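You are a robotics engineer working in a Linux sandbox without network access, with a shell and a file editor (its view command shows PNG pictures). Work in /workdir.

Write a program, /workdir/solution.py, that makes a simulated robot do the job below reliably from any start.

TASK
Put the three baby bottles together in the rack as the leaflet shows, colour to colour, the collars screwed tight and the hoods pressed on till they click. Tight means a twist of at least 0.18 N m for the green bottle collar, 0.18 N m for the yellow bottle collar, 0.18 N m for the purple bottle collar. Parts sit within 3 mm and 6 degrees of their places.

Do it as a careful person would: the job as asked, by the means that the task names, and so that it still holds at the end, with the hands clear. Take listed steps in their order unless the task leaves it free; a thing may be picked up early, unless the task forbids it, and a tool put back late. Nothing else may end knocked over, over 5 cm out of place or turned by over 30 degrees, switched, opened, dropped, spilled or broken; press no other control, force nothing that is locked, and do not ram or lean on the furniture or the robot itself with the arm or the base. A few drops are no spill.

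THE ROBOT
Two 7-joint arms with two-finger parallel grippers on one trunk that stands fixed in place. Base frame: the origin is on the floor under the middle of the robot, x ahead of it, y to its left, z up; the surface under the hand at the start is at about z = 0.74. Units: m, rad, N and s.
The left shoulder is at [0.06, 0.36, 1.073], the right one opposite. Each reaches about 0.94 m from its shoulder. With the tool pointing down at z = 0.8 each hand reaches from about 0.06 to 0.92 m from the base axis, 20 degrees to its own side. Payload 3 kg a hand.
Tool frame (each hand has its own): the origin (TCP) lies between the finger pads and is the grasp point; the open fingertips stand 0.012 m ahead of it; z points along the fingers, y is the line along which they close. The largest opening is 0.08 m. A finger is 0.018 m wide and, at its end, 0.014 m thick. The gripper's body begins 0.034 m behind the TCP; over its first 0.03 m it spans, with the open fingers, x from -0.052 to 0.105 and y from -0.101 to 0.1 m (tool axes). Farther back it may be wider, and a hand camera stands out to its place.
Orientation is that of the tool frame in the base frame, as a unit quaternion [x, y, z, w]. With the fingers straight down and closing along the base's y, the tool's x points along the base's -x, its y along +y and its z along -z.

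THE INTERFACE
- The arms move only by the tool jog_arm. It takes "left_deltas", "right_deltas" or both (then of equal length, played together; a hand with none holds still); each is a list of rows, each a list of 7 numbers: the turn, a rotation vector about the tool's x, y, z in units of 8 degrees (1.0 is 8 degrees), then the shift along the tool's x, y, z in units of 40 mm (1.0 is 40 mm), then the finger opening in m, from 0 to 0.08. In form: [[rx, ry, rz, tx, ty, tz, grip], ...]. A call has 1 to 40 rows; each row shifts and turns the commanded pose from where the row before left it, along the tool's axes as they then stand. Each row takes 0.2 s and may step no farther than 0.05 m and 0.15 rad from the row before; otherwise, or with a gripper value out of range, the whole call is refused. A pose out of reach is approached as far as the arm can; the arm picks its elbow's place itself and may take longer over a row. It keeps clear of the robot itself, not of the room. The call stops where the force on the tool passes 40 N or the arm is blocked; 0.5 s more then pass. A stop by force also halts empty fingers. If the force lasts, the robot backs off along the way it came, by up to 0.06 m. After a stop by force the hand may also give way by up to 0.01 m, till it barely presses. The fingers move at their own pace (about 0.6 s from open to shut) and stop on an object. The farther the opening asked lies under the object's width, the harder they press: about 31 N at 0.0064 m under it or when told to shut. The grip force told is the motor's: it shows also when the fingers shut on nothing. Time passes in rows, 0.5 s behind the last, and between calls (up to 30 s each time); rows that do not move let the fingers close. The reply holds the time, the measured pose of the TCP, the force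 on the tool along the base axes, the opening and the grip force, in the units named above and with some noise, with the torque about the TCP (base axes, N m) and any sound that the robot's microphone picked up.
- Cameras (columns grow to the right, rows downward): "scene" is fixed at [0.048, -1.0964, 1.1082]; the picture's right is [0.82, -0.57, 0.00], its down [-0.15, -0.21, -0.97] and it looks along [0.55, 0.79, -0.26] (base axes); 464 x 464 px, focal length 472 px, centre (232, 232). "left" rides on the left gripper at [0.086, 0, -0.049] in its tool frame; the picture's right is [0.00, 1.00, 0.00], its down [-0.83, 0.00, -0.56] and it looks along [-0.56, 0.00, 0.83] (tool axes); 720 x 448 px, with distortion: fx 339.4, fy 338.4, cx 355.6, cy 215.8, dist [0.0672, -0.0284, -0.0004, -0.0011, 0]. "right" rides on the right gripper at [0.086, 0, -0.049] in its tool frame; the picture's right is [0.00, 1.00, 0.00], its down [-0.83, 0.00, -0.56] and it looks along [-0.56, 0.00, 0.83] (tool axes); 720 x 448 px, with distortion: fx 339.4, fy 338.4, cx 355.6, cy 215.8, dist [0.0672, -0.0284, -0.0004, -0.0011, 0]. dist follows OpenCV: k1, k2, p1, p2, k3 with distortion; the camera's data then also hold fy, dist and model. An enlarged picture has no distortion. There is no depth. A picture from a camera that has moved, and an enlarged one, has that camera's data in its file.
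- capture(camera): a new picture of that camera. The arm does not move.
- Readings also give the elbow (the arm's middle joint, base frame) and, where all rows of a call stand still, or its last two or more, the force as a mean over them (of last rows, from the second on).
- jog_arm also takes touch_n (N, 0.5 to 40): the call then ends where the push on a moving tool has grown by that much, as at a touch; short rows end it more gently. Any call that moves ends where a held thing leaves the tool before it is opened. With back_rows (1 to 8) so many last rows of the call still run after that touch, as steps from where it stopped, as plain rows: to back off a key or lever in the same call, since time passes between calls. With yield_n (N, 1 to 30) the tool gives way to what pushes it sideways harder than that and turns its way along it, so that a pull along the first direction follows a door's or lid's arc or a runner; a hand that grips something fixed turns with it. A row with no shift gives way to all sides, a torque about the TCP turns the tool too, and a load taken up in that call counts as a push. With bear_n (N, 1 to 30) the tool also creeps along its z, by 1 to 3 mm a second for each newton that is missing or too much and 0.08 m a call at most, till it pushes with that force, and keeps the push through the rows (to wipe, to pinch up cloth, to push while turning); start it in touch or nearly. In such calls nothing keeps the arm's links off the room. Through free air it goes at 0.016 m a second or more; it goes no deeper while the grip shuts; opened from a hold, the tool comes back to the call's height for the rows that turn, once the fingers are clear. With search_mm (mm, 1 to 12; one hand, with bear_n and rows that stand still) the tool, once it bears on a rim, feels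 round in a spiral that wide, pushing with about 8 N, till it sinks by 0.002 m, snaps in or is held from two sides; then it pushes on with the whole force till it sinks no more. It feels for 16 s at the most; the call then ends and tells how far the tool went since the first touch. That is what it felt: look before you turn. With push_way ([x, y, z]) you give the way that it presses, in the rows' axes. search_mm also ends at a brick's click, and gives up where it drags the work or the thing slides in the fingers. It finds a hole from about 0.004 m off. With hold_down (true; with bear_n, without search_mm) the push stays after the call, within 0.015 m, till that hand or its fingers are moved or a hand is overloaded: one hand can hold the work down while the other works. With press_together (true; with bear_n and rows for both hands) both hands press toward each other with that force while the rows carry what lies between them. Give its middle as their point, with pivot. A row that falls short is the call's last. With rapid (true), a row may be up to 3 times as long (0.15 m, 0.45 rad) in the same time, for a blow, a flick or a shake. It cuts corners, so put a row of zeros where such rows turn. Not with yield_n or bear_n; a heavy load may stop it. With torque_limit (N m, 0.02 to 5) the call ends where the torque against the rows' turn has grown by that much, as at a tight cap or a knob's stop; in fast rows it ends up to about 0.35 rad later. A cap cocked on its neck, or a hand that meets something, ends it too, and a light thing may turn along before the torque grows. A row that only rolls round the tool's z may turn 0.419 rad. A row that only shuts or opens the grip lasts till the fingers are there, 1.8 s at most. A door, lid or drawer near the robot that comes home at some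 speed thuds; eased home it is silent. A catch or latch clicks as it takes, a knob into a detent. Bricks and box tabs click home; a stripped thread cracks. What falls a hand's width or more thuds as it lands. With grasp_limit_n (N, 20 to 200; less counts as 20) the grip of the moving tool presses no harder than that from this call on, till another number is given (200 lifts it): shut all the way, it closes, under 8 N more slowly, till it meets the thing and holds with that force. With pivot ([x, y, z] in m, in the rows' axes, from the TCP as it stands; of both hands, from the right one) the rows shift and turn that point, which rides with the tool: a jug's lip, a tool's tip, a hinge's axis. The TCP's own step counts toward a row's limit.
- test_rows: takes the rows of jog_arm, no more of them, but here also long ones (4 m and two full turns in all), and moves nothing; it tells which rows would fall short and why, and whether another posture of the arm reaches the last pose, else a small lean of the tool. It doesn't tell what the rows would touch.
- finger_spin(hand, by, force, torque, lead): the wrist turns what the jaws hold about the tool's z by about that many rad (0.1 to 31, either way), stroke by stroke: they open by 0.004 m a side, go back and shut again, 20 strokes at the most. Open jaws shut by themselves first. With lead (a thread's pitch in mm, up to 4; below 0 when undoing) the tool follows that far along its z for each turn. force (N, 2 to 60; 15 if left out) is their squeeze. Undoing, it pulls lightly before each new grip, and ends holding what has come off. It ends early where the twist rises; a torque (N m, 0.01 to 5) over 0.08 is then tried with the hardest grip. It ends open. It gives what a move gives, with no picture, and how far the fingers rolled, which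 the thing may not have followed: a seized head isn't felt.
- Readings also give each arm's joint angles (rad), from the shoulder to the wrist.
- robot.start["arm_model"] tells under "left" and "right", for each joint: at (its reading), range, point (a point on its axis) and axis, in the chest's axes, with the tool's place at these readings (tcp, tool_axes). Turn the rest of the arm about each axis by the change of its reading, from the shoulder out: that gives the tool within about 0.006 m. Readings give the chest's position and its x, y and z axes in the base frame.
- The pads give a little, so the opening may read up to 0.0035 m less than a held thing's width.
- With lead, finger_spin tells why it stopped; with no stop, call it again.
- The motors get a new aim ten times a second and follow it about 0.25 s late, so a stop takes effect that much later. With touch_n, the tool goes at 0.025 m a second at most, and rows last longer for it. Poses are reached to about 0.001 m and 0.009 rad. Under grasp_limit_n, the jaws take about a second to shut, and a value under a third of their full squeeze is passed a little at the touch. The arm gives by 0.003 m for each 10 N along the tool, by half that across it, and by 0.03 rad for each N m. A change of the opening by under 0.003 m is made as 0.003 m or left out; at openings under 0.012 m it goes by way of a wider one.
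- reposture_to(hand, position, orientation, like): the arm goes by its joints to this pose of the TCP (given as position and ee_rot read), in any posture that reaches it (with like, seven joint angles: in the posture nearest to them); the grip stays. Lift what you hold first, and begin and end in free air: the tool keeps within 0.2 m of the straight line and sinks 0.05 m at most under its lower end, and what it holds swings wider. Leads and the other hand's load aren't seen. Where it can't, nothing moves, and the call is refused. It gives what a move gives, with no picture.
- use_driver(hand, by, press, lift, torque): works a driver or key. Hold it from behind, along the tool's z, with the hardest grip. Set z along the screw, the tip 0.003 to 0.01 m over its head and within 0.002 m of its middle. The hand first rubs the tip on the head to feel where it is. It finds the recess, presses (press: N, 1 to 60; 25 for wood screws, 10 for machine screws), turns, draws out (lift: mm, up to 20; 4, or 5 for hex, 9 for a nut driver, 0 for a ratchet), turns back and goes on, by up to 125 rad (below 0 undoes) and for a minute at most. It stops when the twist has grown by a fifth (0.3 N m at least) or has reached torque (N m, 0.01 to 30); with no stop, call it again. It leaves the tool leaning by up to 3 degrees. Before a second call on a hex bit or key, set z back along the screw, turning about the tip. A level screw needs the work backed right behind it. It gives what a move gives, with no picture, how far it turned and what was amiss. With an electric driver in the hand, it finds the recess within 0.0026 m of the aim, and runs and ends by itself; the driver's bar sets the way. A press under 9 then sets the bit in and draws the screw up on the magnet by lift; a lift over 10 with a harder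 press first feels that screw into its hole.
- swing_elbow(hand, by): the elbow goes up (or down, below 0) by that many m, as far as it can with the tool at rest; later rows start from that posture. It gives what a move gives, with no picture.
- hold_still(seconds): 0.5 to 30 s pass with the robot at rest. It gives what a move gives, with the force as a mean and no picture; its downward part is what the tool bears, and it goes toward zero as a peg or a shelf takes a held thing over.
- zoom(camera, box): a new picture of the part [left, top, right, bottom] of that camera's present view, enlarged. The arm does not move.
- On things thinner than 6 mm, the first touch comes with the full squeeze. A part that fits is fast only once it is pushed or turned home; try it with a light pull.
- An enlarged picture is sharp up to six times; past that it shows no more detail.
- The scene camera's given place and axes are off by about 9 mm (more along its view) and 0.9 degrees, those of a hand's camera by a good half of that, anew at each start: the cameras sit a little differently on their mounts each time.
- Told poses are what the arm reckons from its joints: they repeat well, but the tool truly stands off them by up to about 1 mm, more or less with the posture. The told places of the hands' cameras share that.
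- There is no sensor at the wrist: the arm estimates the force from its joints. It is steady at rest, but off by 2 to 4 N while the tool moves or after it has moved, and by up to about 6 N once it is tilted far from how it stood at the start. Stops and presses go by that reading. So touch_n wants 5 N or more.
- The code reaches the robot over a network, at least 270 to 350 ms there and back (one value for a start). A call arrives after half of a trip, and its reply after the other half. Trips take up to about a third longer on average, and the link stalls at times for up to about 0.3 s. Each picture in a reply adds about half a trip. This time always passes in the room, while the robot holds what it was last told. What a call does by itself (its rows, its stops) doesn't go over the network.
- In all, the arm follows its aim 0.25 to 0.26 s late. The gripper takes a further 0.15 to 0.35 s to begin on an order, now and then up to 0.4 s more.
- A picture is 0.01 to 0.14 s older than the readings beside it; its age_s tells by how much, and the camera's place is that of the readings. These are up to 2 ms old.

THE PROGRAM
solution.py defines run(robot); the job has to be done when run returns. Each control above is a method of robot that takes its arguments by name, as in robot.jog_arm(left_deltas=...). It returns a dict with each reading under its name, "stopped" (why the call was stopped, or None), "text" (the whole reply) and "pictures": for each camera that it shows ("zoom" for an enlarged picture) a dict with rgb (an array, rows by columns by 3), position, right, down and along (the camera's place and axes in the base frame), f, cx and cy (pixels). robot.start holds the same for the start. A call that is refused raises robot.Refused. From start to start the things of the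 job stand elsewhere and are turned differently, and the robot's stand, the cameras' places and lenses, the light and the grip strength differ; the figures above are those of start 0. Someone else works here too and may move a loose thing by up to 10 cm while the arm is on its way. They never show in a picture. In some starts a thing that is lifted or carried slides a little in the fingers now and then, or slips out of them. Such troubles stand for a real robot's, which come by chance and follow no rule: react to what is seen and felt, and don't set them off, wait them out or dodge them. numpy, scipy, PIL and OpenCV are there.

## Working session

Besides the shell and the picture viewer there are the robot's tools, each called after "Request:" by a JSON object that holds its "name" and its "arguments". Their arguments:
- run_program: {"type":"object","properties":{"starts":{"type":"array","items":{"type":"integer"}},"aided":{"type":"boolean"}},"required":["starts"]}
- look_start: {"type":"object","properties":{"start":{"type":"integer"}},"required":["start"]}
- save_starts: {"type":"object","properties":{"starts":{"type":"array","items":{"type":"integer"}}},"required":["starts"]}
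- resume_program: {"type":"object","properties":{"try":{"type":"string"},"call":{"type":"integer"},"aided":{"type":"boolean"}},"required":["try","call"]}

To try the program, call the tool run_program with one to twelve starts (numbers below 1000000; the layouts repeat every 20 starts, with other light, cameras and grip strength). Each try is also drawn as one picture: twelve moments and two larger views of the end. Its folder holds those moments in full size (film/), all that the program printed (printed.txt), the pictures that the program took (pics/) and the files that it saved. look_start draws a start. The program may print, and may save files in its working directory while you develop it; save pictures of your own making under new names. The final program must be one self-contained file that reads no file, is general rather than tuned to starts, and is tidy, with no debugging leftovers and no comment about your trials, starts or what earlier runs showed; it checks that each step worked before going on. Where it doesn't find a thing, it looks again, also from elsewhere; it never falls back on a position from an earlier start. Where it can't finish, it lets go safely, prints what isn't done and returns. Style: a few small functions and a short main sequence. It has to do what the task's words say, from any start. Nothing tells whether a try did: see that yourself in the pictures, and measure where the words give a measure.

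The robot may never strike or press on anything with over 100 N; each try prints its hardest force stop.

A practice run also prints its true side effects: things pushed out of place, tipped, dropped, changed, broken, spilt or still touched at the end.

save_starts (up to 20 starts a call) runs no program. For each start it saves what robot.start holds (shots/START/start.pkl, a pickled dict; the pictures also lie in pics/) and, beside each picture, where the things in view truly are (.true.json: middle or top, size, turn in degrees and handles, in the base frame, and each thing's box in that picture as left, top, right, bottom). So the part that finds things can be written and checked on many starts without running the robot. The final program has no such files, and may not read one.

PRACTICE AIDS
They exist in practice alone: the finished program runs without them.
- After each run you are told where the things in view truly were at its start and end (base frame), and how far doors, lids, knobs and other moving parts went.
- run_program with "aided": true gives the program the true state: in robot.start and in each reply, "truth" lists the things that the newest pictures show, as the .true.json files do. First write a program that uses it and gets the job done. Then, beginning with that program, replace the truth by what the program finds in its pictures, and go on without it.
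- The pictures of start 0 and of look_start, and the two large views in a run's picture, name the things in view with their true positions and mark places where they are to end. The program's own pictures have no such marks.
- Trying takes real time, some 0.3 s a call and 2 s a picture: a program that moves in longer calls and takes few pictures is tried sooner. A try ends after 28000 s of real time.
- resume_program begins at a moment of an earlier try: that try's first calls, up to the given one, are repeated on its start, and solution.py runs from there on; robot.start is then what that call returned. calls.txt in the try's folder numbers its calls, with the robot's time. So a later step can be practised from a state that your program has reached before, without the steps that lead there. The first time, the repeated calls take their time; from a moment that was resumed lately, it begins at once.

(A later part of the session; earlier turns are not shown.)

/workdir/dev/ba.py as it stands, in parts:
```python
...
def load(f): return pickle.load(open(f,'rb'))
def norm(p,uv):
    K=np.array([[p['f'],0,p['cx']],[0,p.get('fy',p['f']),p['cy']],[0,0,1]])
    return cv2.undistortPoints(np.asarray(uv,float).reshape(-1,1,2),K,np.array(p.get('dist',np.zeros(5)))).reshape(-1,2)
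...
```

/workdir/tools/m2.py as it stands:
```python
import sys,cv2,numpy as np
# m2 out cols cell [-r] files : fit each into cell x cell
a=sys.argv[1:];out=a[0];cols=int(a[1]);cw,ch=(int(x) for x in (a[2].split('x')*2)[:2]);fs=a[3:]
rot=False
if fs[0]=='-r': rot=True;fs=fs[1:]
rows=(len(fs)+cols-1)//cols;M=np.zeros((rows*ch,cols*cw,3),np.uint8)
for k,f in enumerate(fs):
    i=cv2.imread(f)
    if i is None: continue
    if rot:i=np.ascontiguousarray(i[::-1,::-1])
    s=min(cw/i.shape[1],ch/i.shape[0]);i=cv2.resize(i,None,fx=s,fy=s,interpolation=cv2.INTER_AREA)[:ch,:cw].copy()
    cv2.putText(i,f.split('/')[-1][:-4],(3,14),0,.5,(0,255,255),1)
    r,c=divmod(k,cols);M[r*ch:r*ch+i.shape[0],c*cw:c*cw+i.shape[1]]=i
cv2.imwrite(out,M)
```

```bash
cd /workdir; python - <<'E'
import json,glob,numpy as np
for s in range(20):
    T={}
    for f in glob.glob(f'shots/{s}/**/*.true.json',recursive=True):
        d=json.load(open(f))
        if s==0 and not T: print(type(d),(d if isinstance(d,list) else list(d.items()))[0])
        for t in (d if isinstance(d,list) else d['things']): T[(t['name'],tuple(t['centre']))]=t
    out=[]
    for (n,c),t in sorted(T.items()):
        r=np.hypot(c[0]-.06,c[1]+.36);l=np.hypot(c[0]-.06,c[1]-.36)
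        if r>.77 or r<.33: out.append(f"{n.split()[-1]}({c[0]:.2f},{c[1]:.2f}) R{r:.2f} L{l:.2f}")
    print(s,len(T),'; '.join(out))
E
```

```text
<class 'dict'> ('time_s', 0.0)
0 16 teat(0.36,-0.36) R0.30 L0.78; bottle(0.66,0.32) R0.91 L0.60; bottle(0.79,0.22) R0.93 L0.74
1 16 bottle(0.75,0.06) R0.81 L0.75; ring(0.56,0.26) R0.80 L0.51; bottle(0.72,0.26) R0.90 L0.67
2 16 bottle(0.70,0.22) R0.86 L0.65; bottle(0.70,0.31) R0.92 L0.64; ring(0.79,0.32) R1.00 L0.73
3 16 bottle(0.49,0.30) R0.79 L0.43; bottle(0.59,0.27) R0.82 L0.54
4 16 teat(0.79,-0.01) R0.81 L0.82; bottle(0.64,0.20) R0.81 L0.61; bottle(0.84,0.11) R0.91 L0.82; straw(0.84,-0.49) R0.79 L1.15; ring(0.83,0.23) R0.97 L0.78
5 16 bottle(0.67,0.24) R0.85 L0.62; bottle(0.69,0.33) R0.93 L0.63; bottle(0.84,0.29) R1.02 L0.79; ring(0.56,0.36) R0.88 L0.50
6 16 bottle(0.72,0.15) R0.84 L0.69; ring(0.61,0.19) R0.77 L0.57; bottle(0.65,0.30) R0.88 L0.59; ring(0.54,0.37) R0.87 L0.48; bottle(0.80,0.20) R0.92 L0.75
7 16 bottle(0.72,0.18) R0.85 L0.68; hood(0.91,-0.48) R0.86 L1.20; bottle(0.82,0.23) R0.96 L0.77; straw(0.89,-0.58) R0.86 L1.26; bottle(0.85,0.10) R0.92 L0.84; ring(0.65,0.35) R0.92 L0.59
8 16 ring(0.80,0.13) R0.88 L0.77; bottle(0.86,0.27) R1.01 L0.80; bottle(0.70,0.24) R0.88 L0.65; hood(0.83,-0.48) R0.78 L1.14; ring(0.58,0.29) R0.84 L0.53
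9 16 bottle(0.85,0.14) R0.93 L0.82; bottle(0.75,0.13) R0.85 L0.73; ring(0.67,0.31) R0.91 L0.61; straw(0.84,-0.66) R0.83 L1.28
10 16 bottle(0.86,0.13) R0.94 L0.84; ring(0.72,0.30) R0.93 L0.66
11 16 bottle(0.71,0.21) R0.87 L0.67; hood(0.37,-0.41) R0.32 L0.84; bottle(0.62,0.23) R0.81 L0.57; collar(0.35,-0.34) R0.29 L0.75; ring(0.64,0.39) R0.95 L0.58
12 16 bottle(0.59,0.27) R0.83 L0.54; bottle(0.84,0.28) R1.01 L0.78; bottle(0.70,0.17) R0.83 L0.67; ring(0.48,0.32) R0.80 L0.42
13 16 bottle(0.67,0.32) R0.92 L0.61; bottle(0.78,0.34) R1.00 L0.72; bottle(0.77,0.17) R0.89 L0.73; ring(0.53,0.41) R0.90 L0.47
14 16 bottle(0.76,0.38) R1.01 L0.70; bottle(0.92,0.29) R1.08 L0.86; ring(0.74,0.23) R0.90 L0.69; ring(0.56,0.32) R0.84 L0.51
15 16 bottle(0.71,0.15) R0.83 L0.69; bottle(0.63,0.28) R0.85 L0.58
16 16 bottle(0.47,0.35) R0.82 L0.41; hood(0.35,-0.47) R0.31 L0.88; straw(0.37,-0.38) R0.31 L0.80
17 16 bottle(0.72,0.08) R0.79 L0.72; bottle(0.55,0.24) R0.77 L0.50; straw(0.86,-0.60) R0.84 L1.25; bottle(0.64,0.17) R0.78 L0.61; collar(0.78,-0.01) R0.80 L0.80; ring(0.87,0.10) R0.93 L0.85
18 16 teat(0.33,-0.18) R0.32 L0.61; bottle(0.64,0.26) R0.85 L0.59; collar(0.32,-0.41) R0.26 L0.81
19 16 hood(0.36,-0.31) R0.31 L0.74; bottle(0.59,0.24) R0.80 L0.54; straw(0.29,-0.47) R0.25 L0.86; straw(0.33,-0.51) R0.30 L0.91; bottle(0.58,0.39) R0.91 L0.52
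```

```bash
cd /workdir; mkdir -p src; cat > dev/survey.py <<'E'
import numpy as np
from scipy.spatial.transform import Rotation
DOWN = np.diag([-1.0, 1.0, -1.0])
def rz(a): return np.array([[np.cos(a), -np.sin(a), 0], [np.sin(a), np.cos(a), 0], [0, 0, 1]])
def ry(a): return np.array([[np.cos(a), 0, np.sin(a)], [0, 1, 0], [-np.sin(a), 0, np.cos(a)]])
def tool_axes(p): return rz(p[3]) @ ry(-p[4]) @ DOWN
class Arm:
    def __init__(s,robot,name):
        s.robot,s.name,s.side,s.reading,s.opening=robot,name,1 if name=='left' else -1,robot.start,.08
    def frame(s): return np.array(s.reading[s.name+'_position']),Rotation.from_quat(s.reading[s.name+'_ee_rot']).as_matrix()
    def pose(s):
        p,R=s.frame();yaw=np.arctan2(-R[0,1],R[1,1])
        near=np.arctan2(p[1]-s.side*.36,p[0]-.06)+s.side*s.reading[s.name+'_joint angles'][6]
        return np.r_[p,near+(yaw-near+np.pi)%(2*np.pi)-np.pi,np.arcsin(R[2,0]*-1)]
    def rows(s,way,step=.045,turn=.14):
        (p,R),last,rows=s.frame(),s.pose(),[]
        for goal in way:
            d=goal-last;n=int(max(1,np.ceil(np.linalg.norm(d[:3])/step),np.ceil(np.hypot(*d[3:])/turn)))
            for k in range(1,n+1):
                q=last+d*k/n;Q=tool_axes(q)
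                rows.append([*map(float,Rotation.from_matrix(R.T@Q).as_rotvec()/np.radians(8)),*map(float,R.T@(q[:3]-p)/.04),s.opening]);p,R=q[:3],Q
            last=goal
        return rows
    def move(s,*way,**o):
        rows=s.rows([np.array(w,float) for w in way])
        for i in range(0,len(rows),40):
            s.reading=s.robot.jog_arm(**{s.name+'_deltas':rows[i:i+40]},**o)
            if s.reading['stopped']: print(s.reading['stopped']);break
        e=s.pose()-way[-1]
        if abs(e[:3]).max()>.004 or abs(e[3:]).max()>.03: print('err',s.name,way[-1],e.round(3))
def run(robot):
    A=[Arm(robot,n) for n in ('left','right')]
    for a in A:
        p=a.pose();a.move(np.r_[p[:2],max(p[2],1.12),p[3:]],[.35,a.side*.62,1.12,0,0])
    for a in A:
        s=a.side
        for w in ([.42,s*.55,1.12,0,-.33],[.70,s*.6,1.12,-s*1.5,-.33],[.72,s*.12,1.12,s*1.3,-.33],[.42,s*.16,1.12,0,-.33]):
            a.move(w);a.reading=robot.capture(camera=a.name)
        a.move([.35,s*.62,1.12,0,0])
E
cp dev/survey.py solution.py
```

```text
(no output)
```

Request:
{"name": "run_program", "arguments": {"starts": [20]}}

```text
start 20: the program crashed; ended at 9 s after 4 calls; force stops 0; side effects: none; picture: runs/019_start20/film.png
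truly, at the start (base frame, m): green banded baby bottle middle [0.663, 0.317, 0.799], turned 114.0 degrees; green handle ring middle [0.586, 0.069, 0.765], turned 171.0 degrees; vent straw middle [0.346, -0.535, 0.752], turned -177.0 degrees; bottle teat middle [0.445, -0.115, 0.759], turned 170.0 degrees; yellow banded baby bottle middle [0.787, 0.221, 0.799], turned 149.0 degrees; yellow handle ring middle [0.404, 0.239, 0.765], turned 3.0 degrees; vent straw middle [0.734, -0.488, 0.752], turned 50.0 degrees; bottle teat middle [0.359, -0.359, 0.759], turned -69.0 degrees; purple banded baby bottle middle [0.45, 0.024, 0.799], turned -173.0 degrees; purple handle ring middle [0.41, 0.13, 0.765], turned -25.0 degrees; vent straw middle [0.437, -0.444, 0.752], turned 165.0 degrees; bottle teat middle [0.48, -0.278, 0.759], turned 55.0 degrees; green bottle collar middle [0.358, -0.093, 0.75], turned 122.0 degrees; green bottle hood middle [0.635, -0.678, 0.764], turned 49.0 degrees; yellow bottle collar middle [0.606, 0.181, 0.75], turned 172.0 degrees; yellow bottle hood middle [0.464, -0.561, 0.764], turned 70.0 degrees
truly, at the end (base frame, m): green banded baby bottle middle [0.663, 0.317, 0.799], turned 114.0 degrees; green handle ring middle [0.586, 0.069, 0.765], turned 171.0 degrees; vent straw middle [0.346, -0.535, 0.752], turned -177.0 degrees; bottle teat middle [0.445, -0.115, 0.759], turned 170.0 degrees; yellow banded baby bottle middle [0.787, 0.221, 0.799], turned 149.0 degrees; yellow handle ring middle [0.404, 0.239, 0.765], turned 3.0 degrees; vent straw middle [0.734, -0.488, 0.752], turned 50.0 degrees; bottle teat middle [0.359, -0.359, 0.759], turned -69.0 degrees; purple banded baby bottle middle [0.45, 0.024, 0.799], turned -173.0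 degrees; purple handle ring middle [0.41, 0.13, 0.765], turned -25.0 degrees; vent straw middle [0.437, -0.444, 0.752], turned 165.0 degrees; bottle teat middle [0.48, -0.278, 0.759], turned 55.0 degrees; green bottle collar middle [0.358, -0.093, 0.75], turned 122.0 degrees; green bottle hood middle [0.635, -0.678, 0.764], turned 49.0 degrees; yellow bottle collar middle [0.606, 0.181, 0.75], turned 172.0 degrees; yellow bottle hood middle [0.464, -0.561, 0.764], turned 70.0 degrees
Traceback (most recent call last):
  File "solution.py", line 38, in run
    a.move(w);a.reading=robot.capture(camera=a.name)
    ~~~~~~^^^
  File "solution.py", line 25, in move
    rows=s.rows([np.array(w,float) for w in way])
  File "solution.py", line 16, in rows
    (p,R),last,rows=s.frame(),s.pose(),[]
                    ~~~~~~~^^
  File "solution.py", line 10, in frame
    def frame(s): return np.array(s.reading[s.name+'_position']),Rotation.from_quat(s.reading[s.name+'_ee_rot']).as_matrix()
                                  ~~~~~~~~~^^^^^^^^^^^^^^^^^^^^
KeyError: 'left_position'
```

```bash
cd /workdir; sed -i 's/a.move(w);a.reading=robot.capture(camera=a.name)/a.move(w);r=robot.capture(camera=a.name)/' dev/survey.py; echo "    print(r.keys(),r['text'])" >> dev/survey.py; cp dev/survey.py solution.py
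```

```text
(no output)
```

Request:
{"name": "run_program", "arguments": {"starts": [21]}}

```text
start 21: the program ran to its end; ended at 41 s after 20 calls; force stops 0; side effects: none; picture: runs/020_start21/film.png
truly, at the start (base frame, m): green banded baby bottle middle [0.547, 0.135, 0.799], turned -55.0 degrees; green handle ring middle [0.461, -0.048, 0.765], turned 105.0 degrees; vent straw middle [0.373, -0.646, 0.752], turned -159.0 degrees; bottle teat middle [0.368, 0.073, 0.759], turned 45.0 degrees; yellow banded baby bottle middle [0.718, 0.256, 0.799], turned 34.0 degrees; yellow handle ring middle [0.425, 0.152, 0.765], turned 171.0 degrees; vent straw middle [0.416, -0.373, 0.752], turned 58.0 degrees; bottle teat middle [0.531, -0.428, 0.759], turned 163.0 degrees; purple banded baby bottle middle [0.752, 0.063, 0.799], turned 119.0 degrees; purple handle ring middle [0.56, 0.263, 0.765], turned -168.0 degrees; vent straw middle [0.52, -0.535, 0.752], turned -170.0 degrees; bottle teat middle [0.414, -0.31, 0.759], turned 18.0 degrees; green bottle collar middle [0.381, -0.5, 0.75], turned 37.0 degrees; green bottle hood middle [0.384, -0.234, 0.764], turned -43.0 degrees; yellow bottle collar middle [0.363, -0.15, 0.75], turned -131.0 degrees; yellow bottle hood middle [0.583, -0.68, 0.764], turned 146.0 degrees
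truly, at the end (base frame, m): green banded baby bottle middle [0.547, 0.135, 0.799], turned -55.0 degrees; green handle ring middle [0.461, -0.048, 0.765], turned 105.0 degrees; vent straw middle [0.373, -0.646, 0.752], turned -159.0 degrees; bottle teat middle [0.368, 0.073, 0.759], turned 45.0 degrees; yellow banded baby bottle middle [0.718, 0.256, 0.799], turned 34.0 degrees; yellow handle ring middle [0.425, 0.152, 0.765], turned 171.0 degrees; vent straw middle [0.416, -0.373, 0.752], turned 58.0 degrees; bottle teat middle [0.531, -0.428, 0.759], turned 163.0 degrees; purple banded baby bottle middle [0.752, 0.063, 0.799], turned 119.0 degrees; purple handle ring middle [0.56, 0.263, 0.765], turned -168.0 degrees; vent straw middle [0.52, -0.535, 0.752], turned -170.0 degrees; bottle teat middle [0.414, -0.31, 0.759], turned 18.0 degrees; green bottle collar middle [0.381, -0.5, 0.75], turned 37.0 degrees; green bottle hood middle [0.384, -0.234, 0.764], turned -43.0 degrees; yellow bottle collar middle [0.363, -0.15, 0.75], turned -131.0 degrees; yellow bottle hood middle [0.583, -0.68, 0.764], turned 146.0 degrees
dict_keys(['stopped', 'text', 'taken', 'pictures']) taken
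```

```bash
cd /workdir; python tools/m2.py view/s.png 2 720x448 -r $(ls runs/020_start21/pics/0[0-9][1-9]_*.png runs/020_start21/pics/0[1-9]0_*.png 2>/dev/null| sort)
```

```text
(no output)
```

View /workdir/view/s.png

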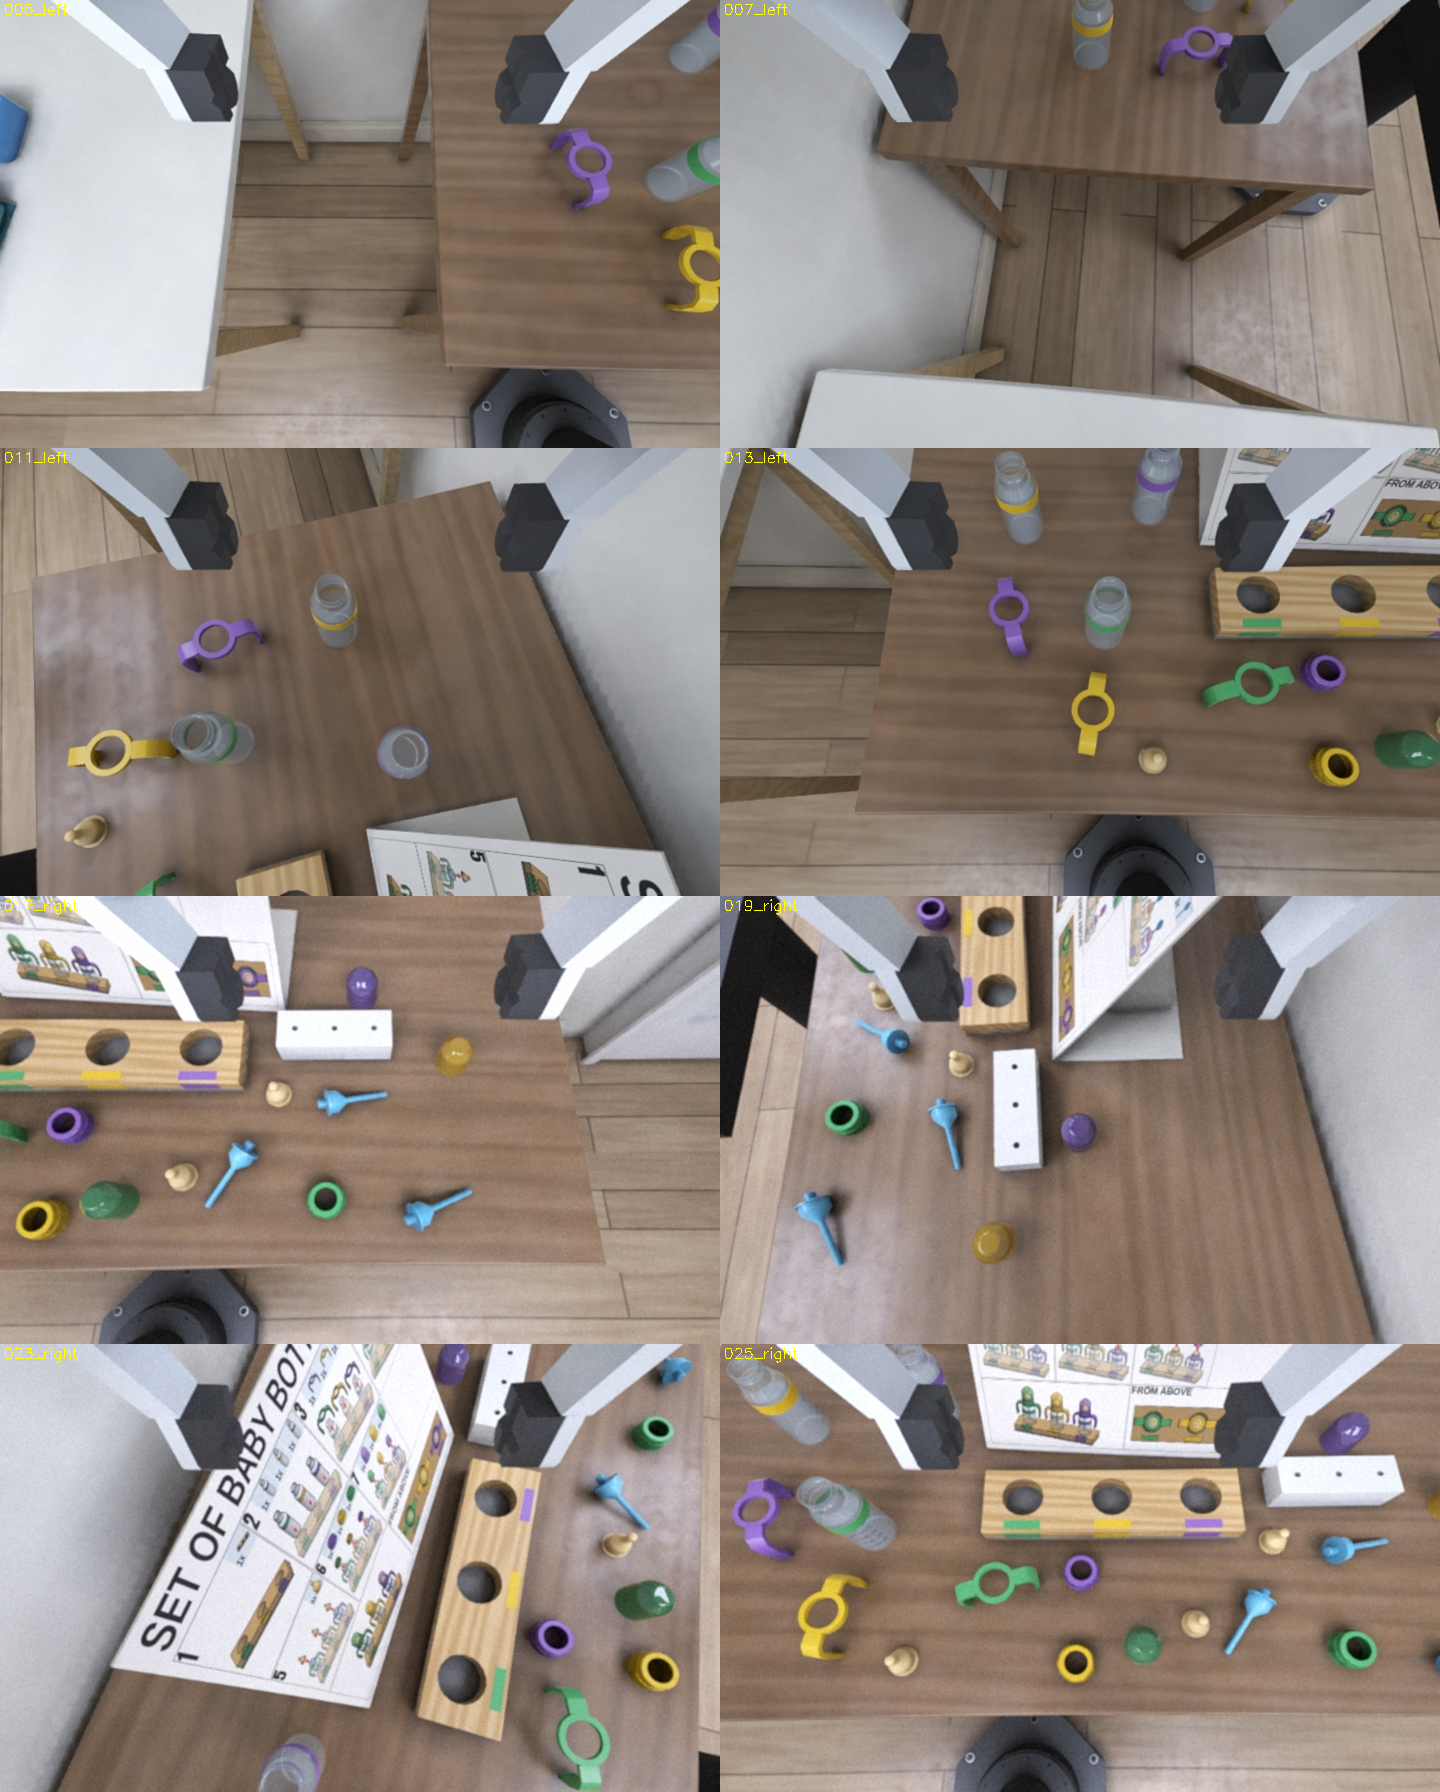

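```bash
cd /workdir; sed -i 's/for w in (\[.42,s\*.55.*$/for w in ([.48,s*.44,1.12,0,-.33],[.70,s*.5,1.12,-s*1.5,-.33],[.72,s*.18,1.12,s*1.3,-.33],[.48,s*.12,1.12,0,-.33]):/; $d' dev/survey.py; tail -8 dev/survey.py; cp dev/survey.py solution.py
```

```text
    A=[Arm(robot,n) for n in ('left','right')]
    for a in A:
        p=a.pose();a.move(np.r_[p[:2],max(p[2],1.12),p[3:]],[.35,a.side*.62,1.12,0,0])
    for a in A:
        s=a.side
        for w in ([.48,s*.44,1.12,0,-.33],[.70,s*.5,1.12,-s*1.5,-.33],[.72,s*.18,1.12,s*1.3,-.33],[.48,s*.12,1.12,0,-.33]):
            a.move(w);r=robot.capture(camera=a.name)
        a.move([.35,s*.62,1.12,0,0])
```

Request:
{"name": "run_program", "arguments": {"starts": [22,23,24,25,26,27,28,29,30,31]}}

```text
start 22: the program ran to its end; ended at 45 s after 20 calls; force stops 0; side effects: none; picture: runs/021_start22/film.png
truly, at the start (base frame, m): green banded baby bottle middle [0.698, 0.218, 0.799], turned 15.0 degrees; green handle ring middle [0.619, 0.139, 0.765], turned 2.0 degrees; vent straw middle [0.585, -0.271, 0.752], turned 180.0 degrees; bottle teat middle [0.521, -0.26, 0.759], turned -152.0 degrees; yellow banded baby bottle middle [0.435, 0.209, 0.799], turned 171.0 degrees; yellow handle ring middle [0.79, 0.321, 0.765], turned 101.0 degrees; vent straw middle [0.624, -0.392, 0.752], turned 174.0 degrees; bottle teat middle [0.441, -0.365, 0.759], turned -49.0 degrees; purple banded baby bottle middle [0.697, 0.307, 0.799], turned 17.0 degrees; purple handle ring middle [0.55, 0.219, 0.765], turned 8.0 degrees; vent straw middle [0.823, -0.413, 0.752], turned 153.0 degrees; bottle teat middle [0.536, -0.357, 0.759], turned -127.0 degrees; green bottle collar middle [0.593, -0.033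, 0.75], turned 9.0 degrees; green bottle hood middle [0.634, -0.494, 0.764], turned 108.0 degrees; yellow bottle collar middle [0.586, 0.043, 0.75], turned -16.0 degrees; yellow bottle hood middle [0.631, -0.576, 0.764], turned -79.0 degrees
truly, at the end (base frame, m): green banded baby bottle middle [0.698, 0.218, 0.799], turned 15.0 degrees; green handle ring middle [0.619, 0.139, 0.765], turned 2.0 degrees; vent straw middle [0.585, -0.271, 0.752], turned 180.0 degrees; bottle teat middle [0.521, -0.26, 0.759], turned -152.0 degrees; yellow banded baby bottle middle [0.435, 0.209, 0.799], turned 171.0 degrees; yellow handle ring middle [0.79, 0.321, 0.765], turned 101.0 degrees; vent straw middle [0.624, -0.392, 0.752], turned 174.0 degrees; bottle teat middle [0.441, -0.365, 0.759], turned -49.0 degrees; purple banded baby bottle middle [0.697, 0.307, 0.799], turned 17.0 degrees; purple handle ring middle [0.55, 0.219, 0.765], turned 8.0 degrees; vent straw middle [0.823, -0.413, 0.752], turned 153.0 degrees; bottle teat middle [0.536, -0.357, 0.759], turned -127.0 degrees; green bottle collar middle [0.593, -0.033, 0.75], turned 9.0 degrees; green bottle hood middle [0.634, -0.494, 0.764], turned 108.0 degrees; yellow bottle collar middle [0.586, 0.043, 0.75], turned -16.0 degrees; yellow bottle hood middle [0.631, -0.576, 0.764], turned -79.0 degrees

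start 23: the program ran to its end; ended at 49 s after 20 calls; force stops 0; side effects: none; picture: runs/021_start23/film.png
truly, at the start (base frame, m): green banded baby bottle middle [0.596, 0.122, 0.799], turned 49.0 degrees; green handle ring middle [0.471, 0.035, 0.765], turned 4.0 degrees; vent straw middle [0.486, -0.455, 0.752], turned 81.0 degrees; bottle teat middle [0.444, -0.358, 0.759], turned -74.0 degrees; yellow banded baby bottle middle [0.592, 0.265, 0.799], turned 21.0 degrees; yellow handle ring middle [0.415, 0.207, 0.765], turned 0.0 degrees; vent straw middle [0.408, -0.465, 0.752], turned -178.0 degrees; bottle teat middle [0.355, -0.013, 0.759], turned 129.0 degrees; purple banded baby bottle middle [0.489, 0.301, 0.799], turned -42.0 degrees; purple handle ring middle [0.374, 0.136, 0.765], turned 1.0 degrees; vent straw middle [0.552, -0.649, 0.752], turned 50.0 degrees; bottle teat middle [0.38, -0.208, 0.759], turned 5.0 degrees; green bottle collar middle [0.487, -0.229, 0.75], turned -139.0 degrees; green bottle hood middle [0.721, -0.552, 0.764], turned -13.0 degrees; yellow bottle collar middle [0.484, -0.05, 0.75], turned -130.0 degrees; yellow bottle hood middle [0.694, -0.469, 0.764], turned 77.0 degrees
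truly, at the end (base frame, m): green banded baby bottle middle [0.596, 0.122, 0.799], turned 49.0 degrees; green handle ring middle [0.471, 0.035, 0.765], turned 4.0 degrees; vent straw middle [0.486, -0.455, 0.752], turned 81.0 degrees; bottle teat middle [0.444, -0.358, 0.759], turned -74.0 degrees; yellow banded baby bottle middle [0.592, 0.265, 0.799], turned 21.0 degrees; yellow handle ring middle [0.415, 0.207, 0.765], turned 0.0 degrees; vent straw middle [0.408, -0.465, 0.752], turned -178.0 degrees; bottle teat middle [0.355, -0.013, 0.759], turned 129.0 degrees; purple banded baby bottle middle [0.489, 0.301, 0.799], turned -42.0 degrees; purple handle ring middle [0.374, 0.136, 0.765], turned 1.0 degrees; vent straw middle [0.552, -0.649, 0.752], turned 50.0 degrees; bottle teat middle [0.38, -0.208, 0.759], turned 5.0 degrees; green bottle collar middle [0.487, -0.229, 0.75], turned -139.0 degrees; green bottle hood middle [0.721, -0.552, 0.764], turned -13.0 degrees; yellow bottle collar middle [0.484, -0.05, 0.75], turned -130.0 degrees; yellow bottle hood middle [0.694, -0.469, 0.764], turned 77.0 degrees

start 24: the program ran to its end; ended at 45 s after 20 calls; force stops 0; side effects: none; picture: runs/021_start24/film.png
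truly, at the start (base frame, m): green banded baby bottle middle [0.644, 0.2, 0.799], turned 89.0 degrees; green handle ring middle [0.553, -0.036, 0.765], turned 28.0 degrees; vent straw middle [0.838, -0.487, 0.752], turned 38.0 degrees; bottle teat middle [0.537, 0.09, 0.759], turned 124.0 degrees; yellow banded baby bottle middle [0.668, 0.067, 0.799], turned 0.0 degrees; yellow handle ring middle [0.826, 0.228, 0.765], turned -22.0 degrees; vent straw middle [0.582, -0.697, 0.752], turned 136.0 degrees; bottle teat middle [0.787, -0.009, 0.759], turned -177.0 degrees; purple banded baby bottle middle [0.842, 0.108, 0.799], turned 58.0 degrees; purple handle ring middle [0.535, 0.216, 0.765], turned 57.0 degrees; vent straw middle [0.629, -0.575, 0.752], turned -100.0 degrees; bottle teat middle [0.56, -0.129, 0.759], turned 4.0 degrees; green bottle collar middle [0.514, -0.373, 0.75], turned 150.0 degrees; green bottle hood middle [0.511, -0.519, 0.764], turned 99.0 degrees; yellow bottle collar middle [0.454, -0.29, 0.75], turned 170.0 degrees; yellow bottle hood middle [0.687, -0.676, 0.764], turned 99.0 degrees
truly, at the end (base frame, m): green banded baby bottle middle [0.644, 0.2, 0.799], turned 89.0 degrees; green handle ring middle [0.553, -0.036, 0.765], turned 28.0 degrees; vent straw middle [0.838, -0.487, 0.752], turned 38.0 degrees; bottle teat middle [0.537, 0.09, 0.759], turned 124.0 degrees; yellow banded baby bottle middle [0.668, 0.067, 0.799], turned 0.0 degrees; yellow handle ring middle [0.826, 0.228, 0.765], turned -22.0 degrees; vent straw middle [0.582, -0.697, 0.752], turned 136.0 degrees; bottle teat middle [0.787, -0.009, 0.759], turned -177.0 degrees; purple banded baby bottle middle [0.842, 0.108, 0.799], turned 58.0 degrees;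 purple handle ring middle [0.535, 0.216, 0.765], turned 57.0 degrees; vent straw middle [0.629, -0.575, 0.752], turned -100.0 degrees; bottle teat middle [0.56, -0.129, 0.759], turned 4.0 degrees; green bottle collar middle [0.514, -0.373, 0.75], turned 150.0 degrees; green bottle hood middle [0.511, -0.519, 0.764], turned 99.0 degrees; yellow bottle collar middle [0.454, -0.29, 0.75], turned 170.0 degrees; yellow bottle hood middle [0.687, -0.676, 0.764], turned 99.0 degrees

start 25: the program ran to its end; ended at 47 s after 20 calls; force stops 0; side effects: none; picture: runs/021_start25/film.png
truly, at the start (base frame, m): green banded baby bottle middle [0.667, 0.236, 0.799], turned -157.0 degrees; green handle ring middle [0.516, 0.133, 0.765], turned -171.0 degrees; vent straw middle [0.818, -0.385, 0.752], turned -102.0 degrees; bottle teat middle [0.541, 0.02, 0.759], turned 72.0 degrees; yellow banded baby bottle middle [0.845, 0.293, 0.799], turned -19.0 degrees; yellow handle ring middle [0.559, 0.361, 0.765], turned -11.0 degrees; vent straw middle [0.522, -0.274, 0.752], turned 111.0 degrees; bottle teat middle [0.513, -0.119, 0.759], turned 180.0 degrees; purple banded baby bottle middle [0.688, 0.331, 0.799], turned 84.0 degrees; purple handle ring middle [0.43, 0.242, 0.765], turned -105.0 degrees; vent straw middle [0.566, -0.404, 0.752], turned -140.0 degrees; bottle teat middle [0.505, -0.182, 0.759], turned 88.0 degrees; green bottle collar middle [0.419, -0.199, 0.75], turned -169.0 degrees; green bottle hood middle [0.441, -0.308, 0.764], turned -86.0 degrees; yellow bottle collar middle [0.393, 0.034, 0.75], turned -169.0 degrees; yellow bottle hood middle [0.458, -0.525, 0.764], turned -86.0 degrees
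truly, at the end (base frame, m): green banded baby bottle middle [0.667, 0.236, 0.799], turned -157.0 degrees; green handle ring middle [0.516, 0.133, 0.765], turned -171.0 degrees; vent straw middle [0.818, -0.385, 0.752], turned -102.0 degrees; bottle teat middle [0.541, 0.02, 0.759], turned 72.0 degrees; yellow banded baby bottle middle [0.845, 0.293, 0.799], turned -19.0 degrees; yellow handle ring middle [0.559, 0.361, 0.765], turned -11.0 degrees; vent straw middle [0.522, -0.274, 0.752], turned 111.0 degrees; bottle teat middle [0.513, -0.119, 0.759], turned 180.0 degrees; purple banded baby bottle middle [0.688, 0.331, 0.799], turned 84.0 degrees; purple handle ring middle [0.43, 0.242, 0.765], turned -105.0 degrees; vent straw middle [0.566, -0.404, 0.752], turned -140.0 degrees; bottle teat middle [0.505, -0.182, 0.759], turned 88.0 degrees; green bottle collar middle [0.419, -0.199, 0.75], turned -169.0 degrees; green bottle hood middle [0.441, -0.308, 0.764], turned -86.0 degrees; yellow bottle collar middle [0.393, 0.034, 0.75], turned -169.0 degrees; yellow bottle hood middle [0.458, -0.525, 0.764], turned -86.0 degrees

start 26: the program ran to its end; ended at 46 s after 20 calls; force stops 0; side effects: none; picture: runs/021_start26/film.png
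truly, at the start (base frame, m): green banded baby bottle middle [0.72, 0.155, 0.799], turned -92.0 degrees; green handle ring middle [0.606, 0.189, 0.765], turned -140.0 degrees; vent straw middle [0.601, -0.637, 0.752], turned -8.0 degrees; bottle teat middle [0.502, -0.002, 0.759], turned 92.0 degrees; yellow banded baby bottle middle [0.797, 0.197, 0.799], turned 96.0 degrees; yellow handle ring middle [0.461, 0.225, 0.765], turned 72.0 degrees; vent straw middle [0.704, -0.586, 0.752], turned 91.0 degrees; bottle teat middle [0.391, -0.405, 0.759], turned -153.0 degrees; purple banded baby bottle middle [0.646, 0.302, 0.799], turned -140.0 degrees; purple handle ring middle [0.539, 0.37, 0.765], turned 95.0 degrees; vent straw middle [0.52, -0.589, 0.752], turned -135.0 degrees; bottle teat middle [0.493, -0.27, 0.759], turned 95.0 degrees; green bottle collar middle [0.436, -0.077, 0.75], turned 42.0 degrees; green bottle hood middle [0.479, -0.428, 0.764], turned 180.0 degrees; yellow bottle collar middle [0.355, -0.066, 0.75], turned 177.0 degrees; yellow bottle hood middle [0.422, -0.208, 0.764], turned 163.0 degrees
truly, at the end (base frame, m): green banded baby bottle middle [0.72, 0.155, 0.799], turned -92.0 degrees; green handle ring middle [0.606, 0.189, 0.765], turned -140.0 degrees; vent straw middle [0.601, -0.637, 0.752], turned -8.0 degrees; bottle teat middle [0.502, -0.002, 0.759], turned 92.0 degrees; yellow banded baby bottle middle [0.797, 0.197, 0.799], turned 96.0 degrees; yellow handle ring middle [0.461, 0.225, 0.765], turned 72.0 degrees; vent straw middle [0.704, -0.586, 0.752], turned 91.0 degrees; bottle teat middle [0.391, -0.405, 0.759], turned -153.0 degrees; purple banded baby bottle middle [0.646, 0.302, 0.799], turned -140.0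 degrees; purple handle ring middle [0.539, 0.37, 0.765], turned 95.0 degrees; vent straw middle [0.52, -0.589, 0.752], turned -135.0 degrees; bottle teat middle [0.493, -0.27, 0.759], turned 95.0 degrees; green bottle collar middle [0.436, -0.077, 0.75], turned 42.0 degrees; green bottle hood middle [0.479, -0.428, 0.764], turned 180.0 degrees; yellow bottle collar middle [0.355, -0.066, 0.75], turned 177.0 degrees; yellow bottle hood middle [0.422, -0.208, 0.764], turned 163.0 degrees

start 27: the program ran to its end; ended at 47 s after 20 calls; force stops 0; side effects: none; picture: runs/021_start27/film.png
truly, at the start (base frame, m): green banded baby bottle middle [0.716, 0.18, 0.799], turned -114.0 degrees; green handle ring middle [0.565, -0.036, 0.765], turned 89.0 degrees; vent straw middle [0.894, -0.583, 0.752], turned -98.0 degrees; bottle teat middle [0.641, -0.261, 0.759], turned 111.0 degrees; yellow banded baby bottle middle [0.855, 0.101, 0.799], turned -22.0 degrees; yellow handle ring middle [0.652, 0.348, 0.765], turned -142.0 degrees; vent straw middle [0.65, -0.502, 0.752], turned 55.0 degrees; bottle teat middle [0.573, 0.075, 0.759], turned -45.0 degrees; purple banded baby bottle middle [0.821, 0.226, 0.799], turned -86.0 degrees; purple handle ring middle [0.6, 0.163, 0.765], turned 21.0 degrees; vent straw middle [0.546, -0.267, 0.752], turned 18.0 degrees; bottle teat middle [0.677, -0.399, 0.759], turned -142.0 degrees; green bottle collar middle [0.478, -0.4, 0.75], turned -84.0 degrees; green bottle hood middle [0.909, -0.485, 0.764], turned 145.0 degrees; yellow bottle collar middle [0.638, -0.16, 0.75], turned 127.0 degrees; yellow bottle hood middle [0.557, -0.382, 0.764], turned 136.0 degrees
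truly, at the end (base frame, m): green banded baby bottle middle [0.716, 0.18, 0.799], turned -114.0 degrees; green handle ring middle [0.565, -0.036, 0.765], turned 89.0 degrees; vent straw middle [0.894, -0.583, 0.752], turned -98.0 degrees; bottle teat middle [0.641, -0.261, 0.759], turned 111.0 degrees; yellow banded baby bottle middle [0.855, 0.101, 0.799], turned -22.0 degrees; yellow handle ring middle [0.652, 0.348, 0.765], turned -142.0 degrees; vent straw middle [0.65, -0.502, 0.752], turned 55.0 degrees; bottle teat middle [0.573, 0.075, 0.759], turned -45.0 degrees; purple banded baby bottle middle [0.821, 0.226, 0.799], turned -86.0 degrees; purple handle ring middle [0.6, 0.163, 0.765], turned 21.0 degrees; vent straw middle [0.546, -0.267, 0.752], turned 18.0 degrees; bottle teat middle [0.677, -0.399, 0.759], turned -142.0 degrees; green bottle collar middle [0.478, -0.4, 0.75], turned -84.0 degrees; green bottle hood middle [0.909, -0.485, 0.764], turned 145.0 degrees; yellow bottle collar middle [0.638, -0.16, 0.75], turned 127.0 degrees; yellow bottle hood middle [0.557, -0.382, 0.764], turned 136.0 degrees

start 28: the program ran to its end; ended at 44 s after 20 calls; force stops 0; side effects: none; picture: runs/021_start28/film.png
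truly, at the start (base frame, m): green banded baby bottle middle [0.574, 0.15, 0.799], turned 159.0 degrees; green handle ring middle [0.795, 0.126, 0.765], turned -162.0 degrees; vent straw middle [0.749, -0.575, 0.752], turned 69.0 degrees; bottle teat middle [0.535, -0.315, 0.759], turned 77.0 degrees; yellow banded baby bottle middle [0.697, 0.245, 0.799], turned -15.0 degrees; yellow handle ring middle [0.585, 0.295, 0.765], turned -125.0 degrees; vent straw middle [0.47, -0.505, 0.752], turned -155.0 degrees; bottle teat middle [0.532, -0.095, 0.759], turned 159.0 degrees; purple banded baby bottle middle [0.856, 0.269, 0.799], turned -21.0 degrees; purple handle ring middle [0.463, 0.245, 0.765], turned -109.0 degrees; vent straw middle [0.705, -0.666, 0.752], turned -95.0 degrees; bottle teat middle [0.441, -0.031, 0.759], turned 41.0 degrees; green bottle collar middle [0.541, -0.593, 0.75], turned -80.0 degrees; green bottle hood middle [0.613, -0.394, 0.764], turned -118.0 degrees; yellow bottle collar middle [0.531, -0.221, 0.75], turned 117.0 degrees; yellow bottle hood middle [0.834, -0.48, 0.764], turned 118.0 degrees
truly, at the end (base frame, m): green banded baby bottle middle [0.574, 0.15, 0.799], turned 159.0 degrees; green handle ring middle [0.795, 0.126, 0.765], turned -162.0 degrees; vent straw middle [0.749, -0.575, 0.752], turned 69.0 degrees; bottle teat middle [0.535, -0.315, 0.759], turned 77.0 degrees; yellow banded baby bottle middle [0.697, 0.245, 0.799], turned -15.0 degrees; yellow handle ring middle [0.585, 0.295, 0.765], turned -125.0 degrees; vent straw middle [0.47, -0.505, 0.752], turned -155.0 degrees; bottle teat middle [0.532, -0.095, 0.759], turned 159.0 degrees; purple banded baby bottle middle [0.856, 0.269, 0.799], turned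 -21.0 degrees; purple handle ring middle [0.463, 0.245, 0.765], turned -109.0 degrees; vent straw middle [0.705, -0.666, 0.752], turned -95.0 degrees; bottle teat middle [0.441, -0.031, 0.759], turned 41.0 degrees; green bottle collar middle [0.541, -0.593, 0.75], turned -80.0 degrees; green bottle hood middle [0.613, -0.394, 0.764], turned -118.0 degrees; yellow bottle collar middle [0.531, -0.221, 0.75], turned 117.0 degrees; yellow bottle hood middle [0.834, -0.48, 0.764], turned 118.0 degrees

start 29: the program ran to its end; ended at 45 s after 20 calls; force stops 0; side effects: none; picture: runs/021_start29/film.png
truly, at the start (base frame, m): green banded baby bottle middle [0.846, 0.136, 0.799], turned 159.0 degrees; green handle ring middle [0.602, 0.035, 0.765], turned -2.0 degrees; vent straw middle [0.539, -0.614, 0.752], turned -131.0 degrees; bottle teat middle [0.622, -0.064, 0.759], turned -92.0 degrees; yellow banded baby bottle middle [0.708, 0.031, 0.799], turned -21.0 degrees; yellow handle ring middle [0.602, 0.186, 0.765], turned 177.0 degrees; vent straw middle [0.839, -0.659, 0.752], turned -98.0 degrees; bottle teat middle [0.494, -0.2, 0.759], turned -101.0 degrees; purple banded baby bottle middle [0.752, 0.126, 0.799], turned 147.0 degrees; purple handle ring middle [0.671, 0.313, 0.765], turned -173.0 degrees; vent straw middle [0.662, -0.55, 0.752], turned 26.0 degrees; bottle teat middle [0.497, -0.517, 0.759], turned -89.0 degrees; green bottle collar middle [0.524, -0.405, 0.75], turned -161.0 degrees; green bottle hood middle [0.63, -0.325, 0.764], turned 25.0 degrees; yellow bottle collar middle [0.501, 0.124, 0.75], turned 25.0 degrees; yellow bottle hood middle [0.807, -0.505, 0.764], turned 53.0 degrees
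truly, at the end (base frame, m): green banded baby bottle middle [0.846, 0.136, 0.799], turned 159.0 degrees; green handle ring middle [0.602, 0.035, 0.765], turned -2.0 degrees; vent straw middle [0.539, -0.614, 0.752], turned -131.0 degrees; bottle teat middle [0.622, -0.064, 0.759], turned -92.0 degrees; yellow banded baby bottle middle [0.708, 0.031, 0.799], turned -21.0 degrees; yellow handle ring middle [0.602, 0.186, 0.765], turned 177.0 degrees; vent straw middle [0.839, -0.659, 0.752], turned -98.0 degrees; bottle teat middle [0.494, -0.2, 0.759], turned -101.0 degrees; purple banded baby bottle middle [0.752, 0.126, 0.799], turned 147.0 degrees; purple handle ring middle [0.671, 0.313, 0.765], turned -173.0 degrees; vent straw middle [0.662, -0.55, 0.752], turned 26.0 degrees; bottle teat middle [0.497, -0.517, 0.759], turned -89.0 degrees; green bottle collar middle [0.524, -0.405, 0.75], turned -161.0 degrees; green bottle hood middle [0.63, -0.325, 0.764], turned 25.0 degrees; yellow bottle collar middle [0.501, 0.124, 0.75], turned 25.0 degrees; yellow bottle hood middle [0.807, -0.505, 0.764], turned 53.0 degrees

start 30: the program ran to its end; ended at 48 s after 20 calls; force stops 0; side effects: none; picture: runs/021_start30/film.png
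truly, at the start (base frame, m): green banded baby bottle middle [0.681, 0.052, 0.799], turned 117.0 degrees; green handle ring middle [0.479, -0.026, 0.765], turned -103.0 degrees; vent straw middle [0.543, -0.412, 0.752], turned -15.0 degrees; bottle teat middle [0.4, -0.19, 0.759], turned 73.0 degrees; yellow banded baby bottle middle [0.863, 0.129, 0.799], turned 107.0 degrees; yellow handle ring middle [0.72, 0.297, 0.765], turned 116.0 degrees; vent straw middle [0.409, -0.573, 0.752], turned 58.0 degrees; bottle teat middle [0.551, -0.096, 0.759], turned 175.0 degrees; purple banded baby bottle middle [0.607, 0.151, 0.799], turned -65.0 degrees; purple handle ring middle [0.488, 0.102, 0.765], turned 3.0 degrees; vent straw middle [0.446, -0.672, 0.752], turned 96.0 degrees; bottle teat middle [0.552, -0.345, 0.759], turned 91.0 degrees; green bottle collar middle [0.442, -0.261, 0.75], turned 8.0 degrees; green bottle hood middle [0.519, -0.518, 0.764], turned -1.0 degrees; yellow bottle collar middle [0.453, -0.124, 0.75], turned -2.0 degrees; yellow bottle hood middle [0.529, -0.596, 0.764], turned -89.0 degrees
truly, at the end (base frame, m): green banded baby bottle middle [0.681, 0.052, 0.799], turned 117.0 degrees; green handle ring middle [0.479, -0.026, 0.765], turned -103.0 degrees; vent straw middle [0.543, -0.412, 0.752], turned -15.0 degrees; bottle teat middle [0.4, -0.19, 0.759], turned 73.0 degrees; yellow banded baby bottle middle [0.863, 0.129, 0.799], turned 107.0 degrees; yellow handle ring middle [0.72, 0.297, 0.765], turned 116.0 degrees; vent straw middle [0.409, -0.573, 0.752], turned 58.0 degrees; bottle teat middle [0.551, -0.096, 0.759], turned 175.0 degrees; purple banded baby bottle middle [0.607, 0.151, 0.799], turned -65.0 degrees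; purple handle ring middle [0.488, 0.102, 0.765], turned 3.0 degrees; vent straw middle [0.446, -0.672, 0.752], turned 96.0 degrees; bottle teat middle [0.552, -0.345, 0.759], turned 91.0 degrees; green bottle collar middle [0.442, -0.261, 0.75], turned 8.0 degrees; green bottle hood middle [0.519, -0.518, 0.764], turned -1.0 degrees; yellow bottle collar middle [0.453, -0.124, 0.75], turned -2.0 degrees; yellow bottle hood middle [0.529, -0.596, 0.764], turned -89.0 degrees

start 31: the program ran to its end; ended at 45 s after 20 calls; force stops 0; side effects: none; picture: runs/021_start31/film.png
truly, at the start (base frame, m): green banded baby bottle middle [0.714, 0.215, 0.799], turned 113.0 degrees; green handle ring middle [0.477, 0.094, 0.765], turned 110.0 degrees; vent straw middle [0.453, -0.321, 0.752], turned 90.0 degrees; bottle teat middle [0.414, -0.009, 0.759], turned -41.0 degrees; yellow banded baby bottle middle [0.622, 0.123, 0.799], turned -34.0 degrees; yellow handle ring middle [0.636, 0.393, 0.765], turned -5.0 degrees; vent straw middle [0.688, -0.431, 0.776], turned -106.0 degrees; bottle teat middle [0.374, 0.074, 0.759], turned 113.0 degrees; purple banded baby bottle middle [0.619, 0.229, 0.799], turned -64.0 degrees; purple handle ring middle [0.491, 0.233, 0.765], turned 151.0 degrees; vent straw middle [0.434, -0.603, 0.752], turned -169.0 degrees; bottle teat middle [0.476, -0.224, 0.759], turned -63.0 degrees; green bottle collar middle [0.514, -0.393, 0.75], turned 7.0 degrees; green bottle hood middle [0.372, -0.414, 0.764], turned -32.0 degrees; yellow bottle collar middle [0.349, -0.335, 0.75], turned 85.0 degrees; yellow bottle hood middle [0.472, -0.477, 0.764], turned 20.0 degrees
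truly, at the end (base frame, m): green banded baby bottle middle [0.714, 0.215, 0.799], turned 113.0 degrees; green handle ring middle [0.477, 0.094, 0.765], turned 110.0 degrees; vent straw middle [0.453, -0.321, 0.752], turned 90.0 degrees; bottle teat middle [0.414, -0.009, 0.759], turned -41.0 degrees; yellow banded baby bottle middle [0.622, 0.123, 0.799], turned -34.0 degrees; yellow handle ring middle [0.636, 0.393, 0.765], turned -5.0 degrees; vent straw middle [0.688, -0.431, 0.776], turned -106.0 degrees; bottle teat middle [0.374, 0.074, 0.759], turned 113.0 degrees; purple banded baby bottle middle [0.619, 0.229, 0.799], turned -64.0 degrees; purple handle ring middle [0.491, 0.233, 0.765], turned 151.0 degrees; vent straw middle [0.434, -0.603, 0.752], turned -169.0 degrees; bottle teat middle [0.476, -0.224, 0.759], turned -63.0 degrees; green bottle collar middle [0.514, -0.393, 0.75], turned 7.0 degrees; green bottle hood middle [0.372, -0.414, 0.764], turned -32.0 degrees; yellow bottle collar middle [0.349, -0.335, 0.75], turned 85.0 degrees; yellow bottle hood middle [0.472, -0.477, 0.764], turned 20.0 degrees
```

```bash
cd /workdir; ls runs/021_start22/pics | grep png | tr '\n' ' '; python tools/m2.py view/s.png 3 600x373 -r $(for s in 22 23 24 25 26 27 28 29 30 31; do ls runs/021_start$s/pics/025_right.png; done) runs/021_start31/pics/019_right.png runs/021_start31/pics/023_right.png
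```

```text
000_left.png 000_right.png 000_scene.png 005_left.png 008_left.png 011_left.png 013_left.png 017_right.png 020_right.png 023_right.png 025_right.png [ WARN:0@0.171] global loadsave.cpp:275 findDecoder imread_('runs/021_start31/pics/019_right.png'): can't open/read file: check file path/integrity
```

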